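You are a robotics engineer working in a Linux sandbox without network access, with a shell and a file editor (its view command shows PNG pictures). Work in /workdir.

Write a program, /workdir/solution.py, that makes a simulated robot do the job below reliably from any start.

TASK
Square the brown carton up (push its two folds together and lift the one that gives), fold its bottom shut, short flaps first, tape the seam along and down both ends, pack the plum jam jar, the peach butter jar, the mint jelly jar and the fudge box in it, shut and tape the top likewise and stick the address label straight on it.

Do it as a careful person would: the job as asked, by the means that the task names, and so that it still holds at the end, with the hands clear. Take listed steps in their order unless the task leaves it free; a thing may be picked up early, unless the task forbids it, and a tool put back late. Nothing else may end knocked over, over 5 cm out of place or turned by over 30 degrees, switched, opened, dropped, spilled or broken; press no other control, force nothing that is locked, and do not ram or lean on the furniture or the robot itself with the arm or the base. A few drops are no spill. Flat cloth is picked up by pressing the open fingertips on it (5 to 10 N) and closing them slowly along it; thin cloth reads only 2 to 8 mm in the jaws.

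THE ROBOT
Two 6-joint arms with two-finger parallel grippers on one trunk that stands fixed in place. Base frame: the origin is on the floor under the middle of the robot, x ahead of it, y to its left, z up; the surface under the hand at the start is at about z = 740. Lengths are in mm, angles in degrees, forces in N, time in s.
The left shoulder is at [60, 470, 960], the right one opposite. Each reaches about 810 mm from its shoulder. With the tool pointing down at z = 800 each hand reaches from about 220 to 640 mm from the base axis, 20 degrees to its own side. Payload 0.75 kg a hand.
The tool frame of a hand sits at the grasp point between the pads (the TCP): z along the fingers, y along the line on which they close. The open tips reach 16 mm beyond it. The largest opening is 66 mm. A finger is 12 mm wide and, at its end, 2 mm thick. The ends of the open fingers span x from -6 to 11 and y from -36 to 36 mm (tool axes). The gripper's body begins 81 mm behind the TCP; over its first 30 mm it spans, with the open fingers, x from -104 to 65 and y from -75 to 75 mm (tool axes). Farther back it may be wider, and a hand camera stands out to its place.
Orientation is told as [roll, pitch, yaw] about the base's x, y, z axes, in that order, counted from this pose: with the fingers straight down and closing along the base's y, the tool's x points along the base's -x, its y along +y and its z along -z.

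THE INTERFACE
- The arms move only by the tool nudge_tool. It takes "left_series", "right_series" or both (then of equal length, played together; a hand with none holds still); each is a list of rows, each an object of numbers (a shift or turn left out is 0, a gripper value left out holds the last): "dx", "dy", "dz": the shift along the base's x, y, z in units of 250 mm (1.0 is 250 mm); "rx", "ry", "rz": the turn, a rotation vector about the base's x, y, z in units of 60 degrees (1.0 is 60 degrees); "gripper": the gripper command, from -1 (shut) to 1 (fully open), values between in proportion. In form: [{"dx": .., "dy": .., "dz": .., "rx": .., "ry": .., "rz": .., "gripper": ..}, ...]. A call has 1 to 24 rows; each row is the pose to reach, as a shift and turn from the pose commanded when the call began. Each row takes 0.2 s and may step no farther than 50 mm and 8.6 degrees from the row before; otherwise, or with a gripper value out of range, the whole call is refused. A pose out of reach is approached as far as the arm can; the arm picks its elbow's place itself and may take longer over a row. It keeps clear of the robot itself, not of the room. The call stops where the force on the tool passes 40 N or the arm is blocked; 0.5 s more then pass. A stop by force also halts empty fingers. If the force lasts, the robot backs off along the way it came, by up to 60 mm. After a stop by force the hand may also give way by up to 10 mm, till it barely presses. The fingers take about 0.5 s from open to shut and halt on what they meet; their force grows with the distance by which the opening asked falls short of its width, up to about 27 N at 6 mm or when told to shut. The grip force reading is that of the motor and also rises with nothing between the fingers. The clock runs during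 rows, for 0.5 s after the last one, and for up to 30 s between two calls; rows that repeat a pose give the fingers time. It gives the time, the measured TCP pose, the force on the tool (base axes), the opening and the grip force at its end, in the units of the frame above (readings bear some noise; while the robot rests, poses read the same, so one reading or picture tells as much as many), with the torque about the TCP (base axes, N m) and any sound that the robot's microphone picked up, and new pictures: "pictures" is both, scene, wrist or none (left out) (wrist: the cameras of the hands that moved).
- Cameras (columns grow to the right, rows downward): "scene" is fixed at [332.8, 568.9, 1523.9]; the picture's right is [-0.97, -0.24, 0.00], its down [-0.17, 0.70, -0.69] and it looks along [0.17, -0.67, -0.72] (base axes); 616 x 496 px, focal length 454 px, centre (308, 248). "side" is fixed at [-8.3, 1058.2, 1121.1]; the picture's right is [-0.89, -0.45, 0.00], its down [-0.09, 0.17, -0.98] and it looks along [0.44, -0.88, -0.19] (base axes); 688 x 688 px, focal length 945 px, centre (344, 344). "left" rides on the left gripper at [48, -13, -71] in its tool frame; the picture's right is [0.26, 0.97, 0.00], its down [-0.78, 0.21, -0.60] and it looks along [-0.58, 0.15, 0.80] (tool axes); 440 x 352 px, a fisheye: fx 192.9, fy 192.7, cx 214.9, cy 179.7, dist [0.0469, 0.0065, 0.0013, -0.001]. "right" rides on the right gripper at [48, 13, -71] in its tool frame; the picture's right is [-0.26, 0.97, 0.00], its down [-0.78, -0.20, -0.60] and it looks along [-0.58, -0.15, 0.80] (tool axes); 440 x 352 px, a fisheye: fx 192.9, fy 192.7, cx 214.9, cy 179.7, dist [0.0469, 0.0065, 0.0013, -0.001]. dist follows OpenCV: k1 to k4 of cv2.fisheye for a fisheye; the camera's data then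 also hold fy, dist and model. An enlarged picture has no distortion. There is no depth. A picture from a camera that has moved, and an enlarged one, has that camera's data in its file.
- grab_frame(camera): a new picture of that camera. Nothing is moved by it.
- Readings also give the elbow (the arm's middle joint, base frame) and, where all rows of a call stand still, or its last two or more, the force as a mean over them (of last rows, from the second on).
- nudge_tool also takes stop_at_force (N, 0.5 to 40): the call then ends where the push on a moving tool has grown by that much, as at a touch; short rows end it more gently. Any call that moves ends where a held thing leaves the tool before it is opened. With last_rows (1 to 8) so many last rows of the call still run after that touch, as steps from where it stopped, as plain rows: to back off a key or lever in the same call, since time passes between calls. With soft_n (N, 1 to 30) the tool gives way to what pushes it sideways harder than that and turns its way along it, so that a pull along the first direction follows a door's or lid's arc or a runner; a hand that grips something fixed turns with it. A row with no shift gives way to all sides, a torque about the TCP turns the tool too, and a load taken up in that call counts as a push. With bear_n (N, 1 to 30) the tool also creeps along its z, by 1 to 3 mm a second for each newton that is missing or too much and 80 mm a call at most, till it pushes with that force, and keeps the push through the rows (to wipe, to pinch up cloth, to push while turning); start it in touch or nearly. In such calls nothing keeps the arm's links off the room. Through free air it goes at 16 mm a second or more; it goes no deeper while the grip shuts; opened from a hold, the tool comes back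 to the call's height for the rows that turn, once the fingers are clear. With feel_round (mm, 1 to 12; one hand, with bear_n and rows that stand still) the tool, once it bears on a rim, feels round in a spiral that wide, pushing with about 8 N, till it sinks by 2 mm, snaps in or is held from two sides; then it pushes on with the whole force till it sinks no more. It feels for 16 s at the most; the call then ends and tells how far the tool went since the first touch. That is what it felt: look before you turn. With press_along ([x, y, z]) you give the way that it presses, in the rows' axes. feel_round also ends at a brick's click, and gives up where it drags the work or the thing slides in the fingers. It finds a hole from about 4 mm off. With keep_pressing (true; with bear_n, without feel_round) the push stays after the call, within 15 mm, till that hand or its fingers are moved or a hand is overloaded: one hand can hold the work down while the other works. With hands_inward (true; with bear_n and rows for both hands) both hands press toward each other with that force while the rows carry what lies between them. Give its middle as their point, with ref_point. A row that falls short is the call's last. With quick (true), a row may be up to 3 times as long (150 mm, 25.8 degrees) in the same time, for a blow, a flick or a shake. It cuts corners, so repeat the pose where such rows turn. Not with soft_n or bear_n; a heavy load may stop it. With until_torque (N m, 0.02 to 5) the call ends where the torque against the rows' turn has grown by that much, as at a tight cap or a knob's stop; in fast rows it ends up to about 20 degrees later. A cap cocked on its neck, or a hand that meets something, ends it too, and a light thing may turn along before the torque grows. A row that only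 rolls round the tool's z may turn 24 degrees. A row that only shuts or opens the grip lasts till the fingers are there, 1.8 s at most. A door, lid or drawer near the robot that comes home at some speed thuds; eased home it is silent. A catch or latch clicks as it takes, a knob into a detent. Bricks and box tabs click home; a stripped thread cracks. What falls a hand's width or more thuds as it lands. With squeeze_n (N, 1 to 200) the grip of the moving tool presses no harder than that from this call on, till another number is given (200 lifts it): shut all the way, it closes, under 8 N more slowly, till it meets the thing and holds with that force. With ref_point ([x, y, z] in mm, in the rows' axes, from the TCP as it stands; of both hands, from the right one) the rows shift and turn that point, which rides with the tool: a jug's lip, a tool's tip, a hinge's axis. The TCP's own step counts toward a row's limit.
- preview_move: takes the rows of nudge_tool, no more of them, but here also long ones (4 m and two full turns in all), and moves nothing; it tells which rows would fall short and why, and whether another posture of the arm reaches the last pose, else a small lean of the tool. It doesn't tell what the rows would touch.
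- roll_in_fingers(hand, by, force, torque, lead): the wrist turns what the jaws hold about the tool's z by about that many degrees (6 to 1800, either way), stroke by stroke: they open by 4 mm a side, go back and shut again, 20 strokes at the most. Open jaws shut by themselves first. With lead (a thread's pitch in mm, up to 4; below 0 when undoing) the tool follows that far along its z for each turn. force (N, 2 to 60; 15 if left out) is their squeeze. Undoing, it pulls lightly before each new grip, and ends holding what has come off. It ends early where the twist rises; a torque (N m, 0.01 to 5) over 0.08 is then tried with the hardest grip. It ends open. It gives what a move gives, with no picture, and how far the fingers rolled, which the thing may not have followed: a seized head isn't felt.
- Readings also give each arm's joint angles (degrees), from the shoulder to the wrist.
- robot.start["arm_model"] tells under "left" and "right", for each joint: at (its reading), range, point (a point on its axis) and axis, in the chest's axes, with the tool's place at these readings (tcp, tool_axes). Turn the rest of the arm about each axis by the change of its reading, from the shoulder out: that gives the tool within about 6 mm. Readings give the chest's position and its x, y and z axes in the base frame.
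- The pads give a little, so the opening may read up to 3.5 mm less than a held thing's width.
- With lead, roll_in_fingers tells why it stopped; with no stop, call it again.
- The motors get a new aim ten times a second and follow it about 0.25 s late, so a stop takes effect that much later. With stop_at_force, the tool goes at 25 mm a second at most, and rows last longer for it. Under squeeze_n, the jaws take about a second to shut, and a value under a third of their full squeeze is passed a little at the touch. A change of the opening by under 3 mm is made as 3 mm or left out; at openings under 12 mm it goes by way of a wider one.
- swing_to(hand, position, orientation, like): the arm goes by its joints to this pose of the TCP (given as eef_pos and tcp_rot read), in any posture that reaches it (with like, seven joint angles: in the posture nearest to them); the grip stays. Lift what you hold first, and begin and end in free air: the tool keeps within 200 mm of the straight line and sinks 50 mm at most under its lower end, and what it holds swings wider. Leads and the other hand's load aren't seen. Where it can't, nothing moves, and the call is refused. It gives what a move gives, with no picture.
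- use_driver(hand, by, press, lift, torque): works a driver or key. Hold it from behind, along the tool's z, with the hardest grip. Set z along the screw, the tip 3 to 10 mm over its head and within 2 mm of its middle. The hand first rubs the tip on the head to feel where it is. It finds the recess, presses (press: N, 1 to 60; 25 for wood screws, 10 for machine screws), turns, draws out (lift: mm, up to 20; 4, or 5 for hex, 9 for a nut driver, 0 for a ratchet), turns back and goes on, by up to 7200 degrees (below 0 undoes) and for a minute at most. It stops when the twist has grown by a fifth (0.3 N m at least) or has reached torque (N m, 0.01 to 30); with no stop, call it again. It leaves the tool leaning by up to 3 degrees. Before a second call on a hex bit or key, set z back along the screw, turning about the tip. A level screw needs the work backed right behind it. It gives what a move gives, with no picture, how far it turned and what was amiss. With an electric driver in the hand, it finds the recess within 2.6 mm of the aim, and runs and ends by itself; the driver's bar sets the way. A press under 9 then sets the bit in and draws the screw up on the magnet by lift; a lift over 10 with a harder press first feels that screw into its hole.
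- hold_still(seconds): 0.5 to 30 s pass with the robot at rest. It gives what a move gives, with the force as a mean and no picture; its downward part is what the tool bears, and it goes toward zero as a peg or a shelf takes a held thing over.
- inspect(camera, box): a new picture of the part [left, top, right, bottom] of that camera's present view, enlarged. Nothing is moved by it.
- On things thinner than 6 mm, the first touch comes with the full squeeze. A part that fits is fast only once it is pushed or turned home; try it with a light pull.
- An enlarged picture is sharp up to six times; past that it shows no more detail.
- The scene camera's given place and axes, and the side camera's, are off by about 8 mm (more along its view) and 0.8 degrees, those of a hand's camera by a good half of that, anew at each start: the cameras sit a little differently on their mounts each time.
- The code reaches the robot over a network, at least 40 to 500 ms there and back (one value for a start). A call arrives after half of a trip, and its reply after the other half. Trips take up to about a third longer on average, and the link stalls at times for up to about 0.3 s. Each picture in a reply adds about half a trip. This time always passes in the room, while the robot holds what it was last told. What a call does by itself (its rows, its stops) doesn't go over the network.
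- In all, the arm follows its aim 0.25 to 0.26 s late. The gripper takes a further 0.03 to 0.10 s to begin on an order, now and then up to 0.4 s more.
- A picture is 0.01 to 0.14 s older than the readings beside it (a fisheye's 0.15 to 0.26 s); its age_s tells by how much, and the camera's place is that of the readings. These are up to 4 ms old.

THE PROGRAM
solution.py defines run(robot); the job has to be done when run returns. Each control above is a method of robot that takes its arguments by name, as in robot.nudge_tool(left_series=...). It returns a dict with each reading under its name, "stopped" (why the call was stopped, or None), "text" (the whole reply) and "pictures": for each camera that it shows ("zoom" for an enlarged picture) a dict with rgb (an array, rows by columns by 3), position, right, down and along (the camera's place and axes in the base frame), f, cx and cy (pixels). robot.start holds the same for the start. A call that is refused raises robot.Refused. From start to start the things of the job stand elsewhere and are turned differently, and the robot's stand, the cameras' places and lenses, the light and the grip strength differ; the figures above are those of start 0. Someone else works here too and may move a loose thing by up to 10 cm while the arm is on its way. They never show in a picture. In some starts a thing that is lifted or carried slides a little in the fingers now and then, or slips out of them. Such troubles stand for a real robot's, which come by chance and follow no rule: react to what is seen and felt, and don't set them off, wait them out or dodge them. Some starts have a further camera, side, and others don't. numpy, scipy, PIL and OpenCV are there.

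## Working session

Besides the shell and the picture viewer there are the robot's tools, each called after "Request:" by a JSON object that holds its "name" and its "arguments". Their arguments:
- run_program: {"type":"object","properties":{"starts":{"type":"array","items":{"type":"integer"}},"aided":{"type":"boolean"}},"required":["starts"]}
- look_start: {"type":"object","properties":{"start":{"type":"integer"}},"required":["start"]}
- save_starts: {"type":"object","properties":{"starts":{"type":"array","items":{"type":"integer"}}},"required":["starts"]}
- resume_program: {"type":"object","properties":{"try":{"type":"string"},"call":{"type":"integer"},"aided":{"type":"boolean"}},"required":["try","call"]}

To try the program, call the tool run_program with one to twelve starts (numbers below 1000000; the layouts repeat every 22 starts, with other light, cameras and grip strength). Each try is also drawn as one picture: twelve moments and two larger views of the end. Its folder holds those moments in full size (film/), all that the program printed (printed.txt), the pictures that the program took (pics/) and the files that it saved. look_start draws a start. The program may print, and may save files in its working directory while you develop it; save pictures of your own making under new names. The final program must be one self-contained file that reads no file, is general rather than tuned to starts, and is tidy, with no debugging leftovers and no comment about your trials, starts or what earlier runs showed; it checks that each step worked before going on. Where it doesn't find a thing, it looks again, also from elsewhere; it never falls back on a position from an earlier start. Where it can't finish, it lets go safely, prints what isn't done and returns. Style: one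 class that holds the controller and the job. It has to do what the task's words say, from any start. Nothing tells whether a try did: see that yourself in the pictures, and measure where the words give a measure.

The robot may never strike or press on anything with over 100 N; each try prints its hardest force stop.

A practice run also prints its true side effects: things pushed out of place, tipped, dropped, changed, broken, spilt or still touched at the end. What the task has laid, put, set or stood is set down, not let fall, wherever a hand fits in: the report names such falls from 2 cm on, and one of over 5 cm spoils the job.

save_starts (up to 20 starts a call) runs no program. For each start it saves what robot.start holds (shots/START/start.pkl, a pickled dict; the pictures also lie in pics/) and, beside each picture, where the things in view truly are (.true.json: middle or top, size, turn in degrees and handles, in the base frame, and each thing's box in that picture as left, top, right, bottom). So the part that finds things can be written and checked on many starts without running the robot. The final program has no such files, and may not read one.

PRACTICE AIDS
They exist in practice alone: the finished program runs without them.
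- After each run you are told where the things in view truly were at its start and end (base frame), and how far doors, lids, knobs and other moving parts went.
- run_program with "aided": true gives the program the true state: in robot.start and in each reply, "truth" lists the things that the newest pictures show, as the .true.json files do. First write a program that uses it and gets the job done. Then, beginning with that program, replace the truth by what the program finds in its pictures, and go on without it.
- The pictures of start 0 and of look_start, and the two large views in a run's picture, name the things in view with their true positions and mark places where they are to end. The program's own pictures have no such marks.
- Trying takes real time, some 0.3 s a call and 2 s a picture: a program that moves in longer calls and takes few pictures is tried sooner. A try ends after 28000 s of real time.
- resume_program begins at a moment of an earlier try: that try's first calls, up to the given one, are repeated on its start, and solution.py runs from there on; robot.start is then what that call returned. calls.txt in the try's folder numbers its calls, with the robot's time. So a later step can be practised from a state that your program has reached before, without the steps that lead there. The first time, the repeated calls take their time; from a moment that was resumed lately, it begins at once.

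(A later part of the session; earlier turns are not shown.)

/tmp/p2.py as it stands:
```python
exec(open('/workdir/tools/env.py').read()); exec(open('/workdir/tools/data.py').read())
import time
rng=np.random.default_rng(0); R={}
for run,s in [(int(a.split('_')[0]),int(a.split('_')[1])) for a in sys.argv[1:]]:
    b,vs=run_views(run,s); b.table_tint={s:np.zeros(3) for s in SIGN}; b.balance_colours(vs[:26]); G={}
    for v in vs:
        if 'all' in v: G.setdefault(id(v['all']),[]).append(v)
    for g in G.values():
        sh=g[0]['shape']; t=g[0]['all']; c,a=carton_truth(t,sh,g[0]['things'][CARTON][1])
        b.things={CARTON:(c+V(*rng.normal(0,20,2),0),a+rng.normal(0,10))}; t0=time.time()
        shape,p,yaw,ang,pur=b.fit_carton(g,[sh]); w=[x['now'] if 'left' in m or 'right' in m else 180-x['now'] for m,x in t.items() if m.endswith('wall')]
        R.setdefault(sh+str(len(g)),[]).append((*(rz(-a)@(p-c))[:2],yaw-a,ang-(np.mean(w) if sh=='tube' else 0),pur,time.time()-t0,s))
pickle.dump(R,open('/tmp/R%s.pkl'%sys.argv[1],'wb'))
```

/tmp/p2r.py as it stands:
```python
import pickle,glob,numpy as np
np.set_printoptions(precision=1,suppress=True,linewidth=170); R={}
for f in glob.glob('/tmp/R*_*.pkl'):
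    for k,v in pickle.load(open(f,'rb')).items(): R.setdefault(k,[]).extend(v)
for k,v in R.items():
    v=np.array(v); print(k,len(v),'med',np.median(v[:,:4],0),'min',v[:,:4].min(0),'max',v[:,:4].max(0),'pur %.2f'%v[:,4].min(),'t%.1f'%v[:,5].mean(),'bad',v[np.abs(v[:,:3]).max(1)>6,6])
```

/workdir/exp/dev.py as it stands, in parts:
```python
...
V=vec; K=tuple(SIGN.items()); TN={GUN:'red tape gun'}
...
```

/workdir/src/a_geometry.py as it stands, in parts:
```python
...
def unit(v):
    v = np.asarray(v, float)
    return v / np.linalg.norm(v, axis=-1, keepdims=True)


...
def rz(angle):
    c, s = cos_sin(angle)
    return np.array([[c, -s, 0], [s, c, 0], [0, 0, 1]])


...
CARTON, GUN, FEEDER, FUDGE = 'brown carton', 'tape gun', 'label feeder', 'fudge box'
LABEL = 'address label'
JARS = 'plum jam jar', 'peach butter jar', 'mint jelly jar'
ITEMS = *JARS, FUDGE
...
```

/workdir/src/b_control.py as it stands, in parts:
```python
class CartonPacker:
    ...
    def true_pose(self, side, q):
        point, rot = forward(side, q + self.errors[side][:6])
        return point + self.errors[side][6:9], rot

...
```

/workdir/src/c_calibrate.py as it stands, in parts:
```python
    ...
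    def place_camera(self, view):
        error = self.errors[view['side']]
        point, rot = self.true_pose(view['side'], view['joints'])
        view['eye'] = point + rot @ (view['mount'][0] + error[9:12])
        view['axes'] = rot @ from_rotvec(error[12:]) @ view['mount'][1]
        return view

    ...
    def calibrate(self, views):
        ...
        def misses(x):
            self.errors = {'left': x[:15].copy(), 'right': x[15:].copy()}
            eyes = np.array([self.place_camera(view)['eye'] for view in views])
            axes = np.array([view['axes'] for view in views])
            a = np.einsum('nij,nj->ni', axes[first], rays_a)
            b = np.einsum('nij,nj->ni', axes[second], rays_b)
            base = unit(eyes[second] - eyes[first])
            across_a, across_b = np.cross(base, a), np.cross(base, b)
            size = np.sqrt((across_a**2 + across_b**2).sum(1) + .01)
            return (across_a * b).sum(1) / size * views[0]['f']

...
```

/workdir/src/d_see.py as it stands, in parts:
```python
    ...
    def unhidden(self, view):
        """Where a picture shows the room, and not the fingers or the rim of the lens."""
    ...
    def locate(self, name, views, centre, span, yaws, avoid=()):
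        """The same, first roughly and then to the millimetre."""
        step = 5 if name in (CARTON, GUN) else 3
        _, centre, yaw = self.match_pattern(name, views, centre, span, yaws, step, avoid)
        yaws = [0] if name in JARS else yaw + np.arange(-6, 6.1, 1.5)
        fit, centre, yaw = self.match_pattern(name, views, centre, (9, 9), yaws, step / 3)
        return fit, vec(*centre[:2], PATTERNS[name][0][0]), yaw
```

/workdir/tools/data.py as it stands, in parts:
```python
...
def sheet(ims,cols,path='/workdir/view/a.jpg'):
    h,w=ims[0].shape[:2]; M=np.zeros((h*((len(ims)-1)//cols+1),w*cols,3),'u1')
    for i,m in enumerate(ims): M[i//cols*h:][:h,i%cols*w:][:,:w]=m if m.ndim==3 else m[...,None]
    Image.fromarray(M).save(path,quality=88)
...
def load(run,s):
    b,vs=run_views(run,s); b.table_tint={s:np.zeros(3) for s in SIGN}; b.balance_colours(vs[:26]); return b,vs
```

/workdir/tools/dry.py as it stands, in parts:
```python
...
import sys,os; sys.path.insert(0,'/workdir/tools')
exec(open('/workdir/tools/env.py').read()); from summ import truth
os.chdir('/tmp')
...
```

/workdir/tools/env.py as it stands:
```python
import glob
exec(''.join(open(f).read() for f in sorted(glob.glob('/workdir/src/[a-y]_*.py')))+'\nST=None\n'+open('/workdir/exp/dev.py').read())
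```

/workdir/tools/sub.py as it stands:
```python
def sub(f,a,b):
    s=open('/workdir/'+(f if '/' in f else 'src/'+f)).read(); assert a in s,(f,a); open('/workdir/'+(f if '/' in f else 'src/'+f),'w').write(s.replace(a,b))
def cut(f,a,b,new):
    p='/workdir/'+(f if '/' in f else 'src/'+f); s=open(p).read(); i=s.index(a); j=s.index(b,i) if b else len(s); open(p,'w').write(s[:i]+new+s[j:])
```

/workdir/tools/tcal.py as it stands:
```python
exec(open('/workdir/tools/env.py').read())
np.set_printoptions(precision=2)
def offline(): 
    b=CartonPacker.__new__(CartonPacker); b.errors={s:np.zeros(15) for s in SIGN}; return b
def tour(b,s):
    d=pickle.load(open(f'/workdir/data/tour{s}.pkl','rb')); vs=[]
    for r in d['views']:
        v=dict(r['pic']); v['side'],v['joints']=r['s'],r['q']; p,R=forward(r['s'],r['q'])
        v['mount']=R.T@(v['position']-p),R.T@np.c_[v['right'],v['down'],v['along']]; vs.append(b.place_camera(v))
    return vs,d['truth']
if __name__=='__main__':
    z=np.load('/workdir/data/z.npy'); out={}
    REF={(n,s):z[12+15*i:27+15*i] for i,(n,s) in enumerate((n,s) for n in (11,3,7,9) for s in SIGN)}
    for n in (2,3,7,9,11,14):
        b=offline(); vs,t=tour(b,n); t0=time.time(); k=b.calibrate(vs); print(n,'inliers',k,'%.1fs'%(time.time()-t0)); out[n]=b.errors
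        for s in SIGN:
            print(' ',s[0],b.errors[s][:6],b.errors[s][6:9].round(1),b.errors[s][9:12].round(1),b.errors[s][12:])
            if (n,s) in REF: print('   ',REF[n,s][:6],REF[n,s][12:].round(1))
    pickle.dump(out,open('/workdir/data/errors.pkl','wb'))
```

```bash
cd /workdir; cat > /tmp/c3.py <<'E'
exec(open('/workdir/tools/env.py').read()); exec(open('/workdir/tools/data.py').read())
D=pickle.load(open('/workdir/data/cal.pkl','rb'))
def cal(b,views,m,spread,x,obs=(),w=.5,wo=3):
    first,second,ra,rb=m; spread=np.tile(spread,2)
    def misses(x):
        b.errors={'left':x[:15].copy(),'right':x[15:].copy()}
        eyes=np.array([b.place_camera(v)['eye'] for v in views]); axes=np.array([v['axes'] for v in views])
        a=np.einsum('nij,nj->ni',axes[first],ra); c=np.einsum('nij,nj->ni',axes[second],rb); base=unit(eyes[second]-eyes[first])
        aa,ab=np.cross(base,a),np.cross(base,c); return (aa*c).sum(1)/np.sqrt((aa**2+ab**2).sum(1)+.01)*193
    kept=np.abs(misses(x))<2
    def res(x):
        e=misses(x)[kept]; return np.r_[np.copysign(np.sqrt(np.log1p((e/.5)**2)),e)*w,x/spread,wo*hit(views,obs).ravel()]
    x=least_squares(res,x,x_scale=spread,ftol=1e-5).x; e=misses(x); return x,np.log1p((e[kept]/.5)**2).sum(),np.median(np.abs(e[kept]))
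def hit(views,obs):
    o=[]
    for i,r,c,n in obs: v=views[i]; d=v['axes']@r; o.append((v['eye']+d*(c[2]-v['eye'][2])/d[2]-c)[:2])
    return np.array(o)
VAR={'now':(V(1,.4,.4,3,2,3,2,2,1,4,4,4,.3,.3,.3),0),'noshift':(V(1,.4,.4,3,2,3,.01,.01,.01,4,4,4,.3,.3,.3),0),'noshift+':(V(1,.5,.5,3,2,3,.01,.01,.01,4,4,4,.6,.6,.6),0),'truth':(V(1,.5,.5,3,2,3,.01,.01,.01,4,4,4,.6,.6,.6),1)}
for s in map(int,sys.argv[1:]):
    views,m,obs,E=D[s]; b=offline(); o=[]
    for k,(sp,tr) in VAR.items():
        x,c,md=cal(b,views,m,sp,np.r_[E['left'],E['right']],obs if tr else ()); h=hit(views,obs); L=np.array([i<13 for i,*_ in obs])
        o.append('%s c%.0f l%s r%s sd%.1f'%(k,c,h[L].mean(0),h[~L].mean(0),np.sqrt((h**2).mean())))
    print(s,'%.2f'%md,' | '.join(o).replace('  ',' '))
E
(python3 /tmp/c3.py 0 3 5 7 2 >/tmp/d1 2>/dev/null & python3 /tmp/c3.py 9 11 12 14 > /tmp/d2 2>/dev/null; wait); cat /tmp/d1 /tmp/d2 | sed -E 's/([0-9]\.[0-9])[0-9]/\1/g'
```

```text
0 0.2 now c3321 l[3.3 1. ] r[-1.2 -0.5] sd2.2 | noshift c3648 l[ 4.4 -0.1] r[-2.0 0.1] sd2.8 | noshift+ c3648 l[ 4.4 -0.1] r[-2.0 0.1] sd2.8 | truth c4798 l[ 1.3 -0.1] r[-0.9 0.3 ] sd1.4
3 0.2 now c2585 l[-3.8 2.6] r[-3.0 2.8 ] sd3.5 | noshift c2628 l[-3.2 1.6] r[-3.7 2.9] sd3.3 | noshift+ c2627 l[-3.2 1.6] r[-3.7 2.9] sd3.3 | truth c4053 l[-0.4 0.2] r[-0.3 0.1] sd1.0
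5 0.3 now c3028 l[ 8.0 -0.6] r[ 4.2 -1.9] sd4.6 | noshift c3063 l[ 7.7 -1.1] r[ 4.5 -1.5] sd4.5 | noshift+ c3063 l[ 7.7 -1.1] r[ 4.5 -1.5] sd4.5 | truth c4909 l[ 1.7 -0.2] r[0.9 0.2] sd1.2
7 0.2 now c3123 l[ 1.2 -4.5] r[-3.8 -5. ] sd3.9 | noshift c3133 l[ 0.8 -4.0] r[-3.2 -4.7] sd3.5 | noshift+ c3132 l[ 0.8 -4.0] r[-3.2 -4.7] sd3.5 | truth c4314 l[ 0.3 -0.2] r[-0.5 -0.4] sd0.9
2 0.3 now c3323 l[-6.7 5.7] r[2.0 6. ] sd6.2 | noshift c3545 l[-7.4 5.7] r[3.4 6.4] sd6.7 | noshift+ c3545 l[-7.4 5.7] r[3.5 6.5] sd6.7 | truth c6223 l[-1.5  0.4] r[ 1.5 -0.2] sd1.9
9 0.3 now c3019 l[-7.2 6.6] r[-2.3 7.7] sd6.8 | noshift c3083 l[-6.8 6.2] r[-2.9 8.0] sd6.6 | noshift+ c3083 l[-6.8 6.2] r[-2.9 8.0] sd6.6 | truth c6852 l[-1.1 0.4] r[0.3 0.2] sd1.7
11 0.2 now c2901 l[1.5 3.2] r[4.5 3.4] sd3.8 | noshift c2955 l[1.8 2.8] r[4.2 4.0] sd3.9 | noshift+ c2955 l[1.8 2.8] r[4.2 4.0] sd3.9 | truth c4162 l[ 0.6 -0.2] r[0.7 0.6] sd1.4
12 0.4 now c3548 l[-8.1  9.3] r[2.2 9.5] sd8.4 | noshift c3595 l[-8.5  9.7] r[2.8 9.5] sd8.8 | noshift+ c3595 l[-8.5  9.7] r[2.8 9.5] sd8.8 | truth c8197 l[-2.0 0.7] r[1.7 0.4] sd2.5
14 0.3 now c2845 l[ 3.2 -2.8] r[-0.2 -4.0] sd3.3 | noshift c2914 l[ 3.6 -3.3] r[-0.4 -4.1] sd3.6 | noshift+ c2914 l[ 3.6 -3.3] r[-0.4 -4.1] sd3.6 | truth c4367 l[ 0.9 -0.0] r[-0.7 -0.2] sd1.0
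```

```bash
cd /workdir; cat > /tmp/c4.py <<'E'
exec(open('/tmp/c3.py').read().split('VAR=')[0]); G={}
for s,(views,m,obs,E) in D.items():
    b=offline(); b.errors=E; [b.place_camera(v) for v in views]; h=hit(views,obs); C=np.array([o[2] for o in obs])
    r=least_squares(lambda x:(C@rz(x[2]).T-C+(*x[:2],0))[:,:2].ravel()-h.ravel(),np.zeros(3)); G[s]=r.x; print(s,r.x,'resid %.1f'%np.sqrt((r.fun**2).mean()))
pickle.dump(G,open('/workdir/data/gauge.pkl','wb'))
E
python3 /tmp/c4.py
python3 - <<'E'
exec(open('/workdir/tools/sub.py').read())
s=open('/tmp/p2.py').read().replace("g[0]['things'][CARTON][1])\n","g[0]['things'][CARTON][1]); x=pickle.load(open('/workdir/data/gauge.pkl','rb'))[s]; c=rz(x[2])@c+(*x[:2],0); a+=x[2]\n"); open('/tmp/p2.py','w').write(s)
E
export OMP_NUM_THREADS=1; (python3 /tmp/p2.py 79_0 79_3 79_5 79_7 & python3 /tmp/p2.py 79_9 79_11 79_12 79_14; wait); python3 /tmp/p2r.py
```

```text
0 [ 1.62  3.58 -0.36] resid 0.9
3 [-3.46  2.34  0.04] resid 1.6
5 [ 5.91  1.07 -0.28] resid 0.9
7 [-0.86 -1.86 -0.37] resid 0.9
9 [-4.96  2.85  0.45] resid 1.2
11 [2.85 1.6  0.21] resid 1.5
12 [-4.12  1.69  0.84] resid 1.0
14 [ 1.66  1.47 -0.58] resid 1.0
2 [-2.83  0.23  0.65] resid 0.9
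flat2 25 med [ 2.2 -1.8  0.3  6. ] min [ -1.6  -4.4  -0.5 -23.6] max [ 3.5  3.6  2.1 32.9] pur 0.88 t0.1 bad []
tube2 7 med [ 2.3 -1.4  0.8 -1.2] min [-16.8 -20.3   0.2 -17.6] max [ 4.4 -0.1 91.6  3.7] pur 0.71 t0.1 bad [5. 7.]
standing2 14 med [3.9 2.3 0.2 4.5] min [-1.5 -0.7 -1.7 -0.4] max [16.5 30.8 91.6  8.7] pur 0.79 t0.1 bad [ 9. 11. 12. 14.]
standing1 7 med [-0.4  2.  -1.4  5.3] min [-3.2 -1.1 -3.2  0.3] max [ 1.2  5.4 -0.1 10.4] pur 0.93 t0.1 bad []
inverted1 7 med [-1.3  4.  -0.4 93.7] min [-3.4  2.8 -0.7 63.8] max [  2.6   8.4   0.6 102.1] pur 0.57 t0.1 bad [ 9. 14.]
inverted2 7 med [-3.  -0.6 -1.1 86.5] min [-19.7 -14.7  -2.2  45.9] max [  5.4   0.5  86.2 102.9] pur 0.65 t0.1 bad [14.]
lying2 7 med [ 2.2 -0.6 -0.6 10.7] min [-2.8 -2.1 -2.6 -7.7] max [ 2.8  1.8  0.9 22.4] pur 0.67 t0.1 bad []
open2 10 med [-3.4 -0.5  0.8  6.9] min [ -6.3  -2.2  -1.5 -26.5] max [-1.9  2.1  2.7 14.1] pur 0.78 t0.1 bad [7.]
shut1 2 med [  0.3   8.2 -35.3  93.5] min [ -2.6   3.8 -72.3  92.9] max [ 3.2 12.5  1.6 94. ] pur 0.76 t0.1 bad [7.]
shut2 2 med [-3.1  0.   0.6 94.1] min [-3.2 -1.5 -0.9 88.4] max [-3.1  1.6  2.2 99.9] pur 0.87 t0.1 bad []
```

```bash
cd /workdir; grep -h MOVED runs/*/log.txt; cat > /tmp/m1.py <<'E'
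exec(open('/workdir/tools/env.py').read())
for f in sorted(glob.glob('/workdir/runs/07[79]*/views.pkl')):
    last={}; o=[]
    for v in pickle.load(open(f,'rb'))['views']:
        for n in ITEMS+('red tape gun',FEEDER):
            if n in v['truth'] and v['by']!='measure_gun':
                c=V(*v['truth'][n]['centre'])
                if n in last and np.linalg.norm(c-last[n])>8 and not (v['step'] in('pack','top','tape2','label') and abs(c[0]-410)<100 and abs(c[1])<110): o.append('%s:%s%d'%(v['step'],n[:4],np.linalg.norm(c-last[n])))
                last[n]=c
    print(f[14:25],*o)
E
python3 /tmp/m1.py; ./lg 79 7 pack 130 | grep -v '^\[' | cut -d'|' -f1 | head -42 | tr '\n' ';' | cut -c1-2200
```

```text
MOVED peach butter jar [600. 400. 740.] [599. 401. 773.]
MOVED fudge box [ 600. -420. 740.] [ 722. -364. 760.]
MOVED peach butter jar [664. 446. 773.] [649. 401. 773.]
MOVED fudge box [ 712. -365. 760.] [ 691. -374. 760.]
MOVED plum jam jar [598. 405. 773.] [599. 350. 773.]
MOVED peach butter jar [504. 176. 773.] [553. 191. 773.]
077_start0/ lane:red 51
077_start14 lane:red 51 lane:plum239 open:fudg374
077_start2/ pack:peac47 pack:fudg22
077_start5/ open:peac144
077_start7/ open:peac367
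077_start9/ open:peac287 tape1:mint25 pack:red 174 pack:red 10
079_start0/ lane:red 54
079_start11
079_start12 open:plum456
079_start14 lane:red 52 lane:plum238 open:fudg375 pack:plum55 tape2:red 51
079_start3/ open:plum77
079_start5/ open:peac147
079_start7/ open:peac366
079_start9/ lane:peac51 open:peac254
== pack 577;C open [407.1 -2.4 840. ] -23.0 tilt 90 btf=0.4 bw=92.3 ftf=-0.5 ltf=0.3 rbf=90.2 rtf=0.1 rw=87.7;picked plum jam jar -119.0 0 ;in ;down ;C open [407.1 -2.4 840. ] -23.0 tilt 90 btf=0.4 bw=92.3 ftf=-0.5 ltf=0.3 rbf=90 rtf=0.1 rw=87.7 plum[-55 -43 -60];picked peach butter jar -30.0 0 ;in ;down ;C open [408.3 -2.9 840. ] -24.0 tilt 90 btf=0.4 bw=92.3 ftf=-0.5 ltf=-1.5 rbf=89.9 rtf=0.1 rw=87.7 plum[-54 -44 -60] peac[53 -42 -;picked mint jelly jar -80.0 0 ;in ;down ;C open [410.5 2.5 840. ] -25.0 tilt 90 btf=0.2 bw=92.3 ftf=-0.5 ltf=-1.5 rbf=89.9 rtf=0.1 rw=87.7 plum[-56 -43 -60] peac[53 -42 -6;picked fudge box 39.0 0 ;in ;down ;== top 785;C open [410.5 2.5 840. ] -25.0 tilt 90 btf=0.2 bw=92.3 ftf=-0.5 ltf=-1.5 rbf=89.9 rtf=0.1 rw=87.7 plum[-56 -43 -60] peac[55 -42 -6;near ;far ;both ;left ;right ;hold ;C shut [413. 2.8 840. ] -28.0 tilt 90 bbf=90 btf=85.8 bw=92.3 fbf=90 ftf=90.3 ltf=90 rbf=89.7 rtf=90 rw=87.7 plum[-55 -44 -60] pea;== tape2 847;grip [50.1 1.4 5. ] [0.7 2.5 -0.4];grip [44.7 2.3 3.5] [3.2 1.1 -0.6];grip [45.2 1.1 0.9] [0.4 1.3 -0.2];! taped 3 6 4 False ;grip [41.2 -2.2 3.8] [-0.5 1.1 14.5];! laid ;C shut [413. 2.8 840. ] -28.0 tilt 90 btf=90 bw=92.3 ftf=90.2 ltf=89.9 rbf=89.7 rtf=89.9 rw=87.7 plum[-55 -44 -60] peac[56 -43 -60;
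```

```bash
cd /workdir; cat > /tmp/p4.py <<'E'
exec(open('/workdir/tools/env.py').read()); exec(open('/workdir/tools/data.py').read())
G=pickle.load(open('/workdir/data/gauge.pkl','rb')); ims=[]
for run,s in ((79,7),(79,14),(79,9),(79,12),(77,2),(79,0)):
    b,vs=load(run,s); x=G[s]; o=[]
    for v in vs:
        if v['by']!='still_there': continue
        p,R=b.true_pose(v['side'],v['joints']); t=v['truth']
        c=[(np.linalg.norm((V(*t[TN.get(n,n)]['centre'])-p)[:2]),n) for n in ITEMS+(GUN,LABEL) if TN.get(n,n) in t]
        if not c: o.append('none'); continue
        n=min(c)[1]; tt=t[TN.get(n,n)]; c=rz(x[2])@V(*tt['centre'])+(*x[:2],0)
        f,q,y=b.locate(n,[v],c,(12,12),[0] if n in JARS else tt['yaw']+np.arange(-9,10,6))
        f2=b.locate(n,[v],c+(0,70,0),(12,12),[tt['yaw']])[0]
        o.append('%s h%d %.2f/%.2f %s%s'%(n[:2],p[2]-740,f,f2,np.round((q-c)[:2]).astype(int),'' if n in JARS else ' %.0f'%(y-tt['yaw']-x[2])))
        if s==7 and len(ims)<4 or n==FUDGE and s==14 and len(ims)<7 or n==LABEL: ims.append(v['rgb']*(.6+.4*b.unhidden(v)[...,None]))
    print(s,' | '.join(o))
sheet(ims,4)
E
python3 /tmp/p4.py | sed 's/\[ /[/g; s/  / /g'
```

```text
7 pe h184 0.45/0.18 [1 2] | pe h57 0.43/0.28 [-3 -9] | pl h181 0.59/0.21 [0 3] | pl h56 0.55/0.14 [-1 1] | pe h181 0.59/0.13 [0 1] | pe h56 0.49/0.00 [2 0] | mi h187 0.65/0.17 [1 2] | mi h58 0.37/0.15 [0 7] | fu h205 0.87/0.17 [0 -1] 0 | fu h76 0.87/0.29 [-1 -1] 0
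14 ta h152 0.66/0.03 [2 3] 2 | pl h178 0.52/0.21 [0 0] | pl h58 0.39/0.19 [5 -2] | fu h201 0.85/0.18 [0 1] 1 | fu h76 0.81/0.19 [-1 0] 1 | pl h183 0.55/0.06 [-2 1] | pl h57 0.10/0.19 [-21  3] | pl h180 0.55/0.21 [-2 2] | pl h56 0.38/0.18 [-3 -5] | pe h180 0.59/0.12 [0 0] | pe h58 0.46/0.01 [4 -3] | mi h179 0.51/0.05 [-2 1] | mi h56 0.46/0.14 [7 -3] | fu h201 0.86/0.07 [-1 0] 1 | fu h80 0.87/0.07 [2 1] 1
9 pe h180 0.56/0.28 [0 -1] | pe h60 0.47/0.14 [-1 -3] | pe h179 0.57/0.19 [-1 -1] | pe h58 0.44/0.17 [-1 -2]
12 pl h176 0.51/0.13 [-5 -3] | pl h56 0.39/0.23 [-11 -3]
2 pl h178 0.58/0.14 [-3 1] | pl h57 0.40/0.00 [1 0] | pe h179 0.57/0.11 [-2 0] | pe h83 0.30/0.06 [-8 5] | pe h164 0.57/0.14 [-1 0] | pe h56 0.47/0.00 [-1 1] | mi h185 0.59/0.15 [0 -2] | mi h57 0.38/0.23 [0 -4] | fu h198 0.87/0.37 [2 -2] -1 | fu h76 0.88/0.39 [1 -1] -1 | fu h174 0.87/0.09 [2 0] 1 | fu h199 0.87/0.07 [1 -1] 1 | fu h78 0.87/0.06 [1 0] 1 | fu h177 0.88/0.10 [1 0] 1 | fu h77 0.89/0.08 [0 0] 1 | ad h78 0.27/0.09 [-1 -1] -4
0 ta h155 0.66/0.01 [2 2] 2
```

View /workdir/view/a.jpg

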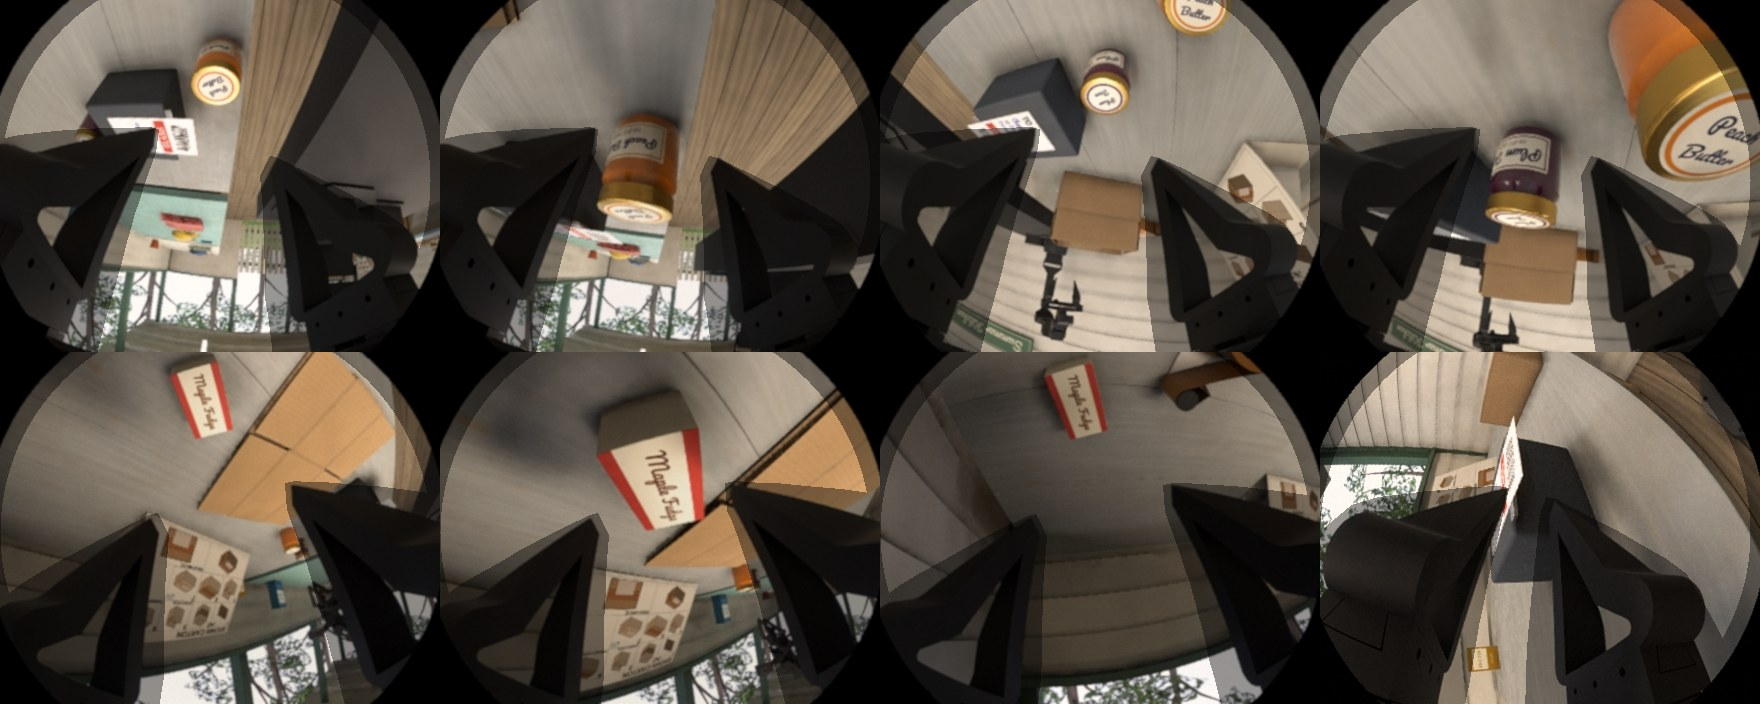

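```bash
cd /workdir && wc -l src/*.py exp/dev.py
```

```text
  274 src/a_geometry.py
  218 src/b_control.py
   87 src/c_calibrate.py
   90 src/d_see.py
   92 src/e_fit.py
   21 src/j_find.py
  198 src/k_open.py
  173 src/m_pack.py
  148 src/n_shut.py
  131 src/o_tape.py
   54 src/p_label.py
   38 src/x_job.py
  142 exp/dev.py
 1666 total
```

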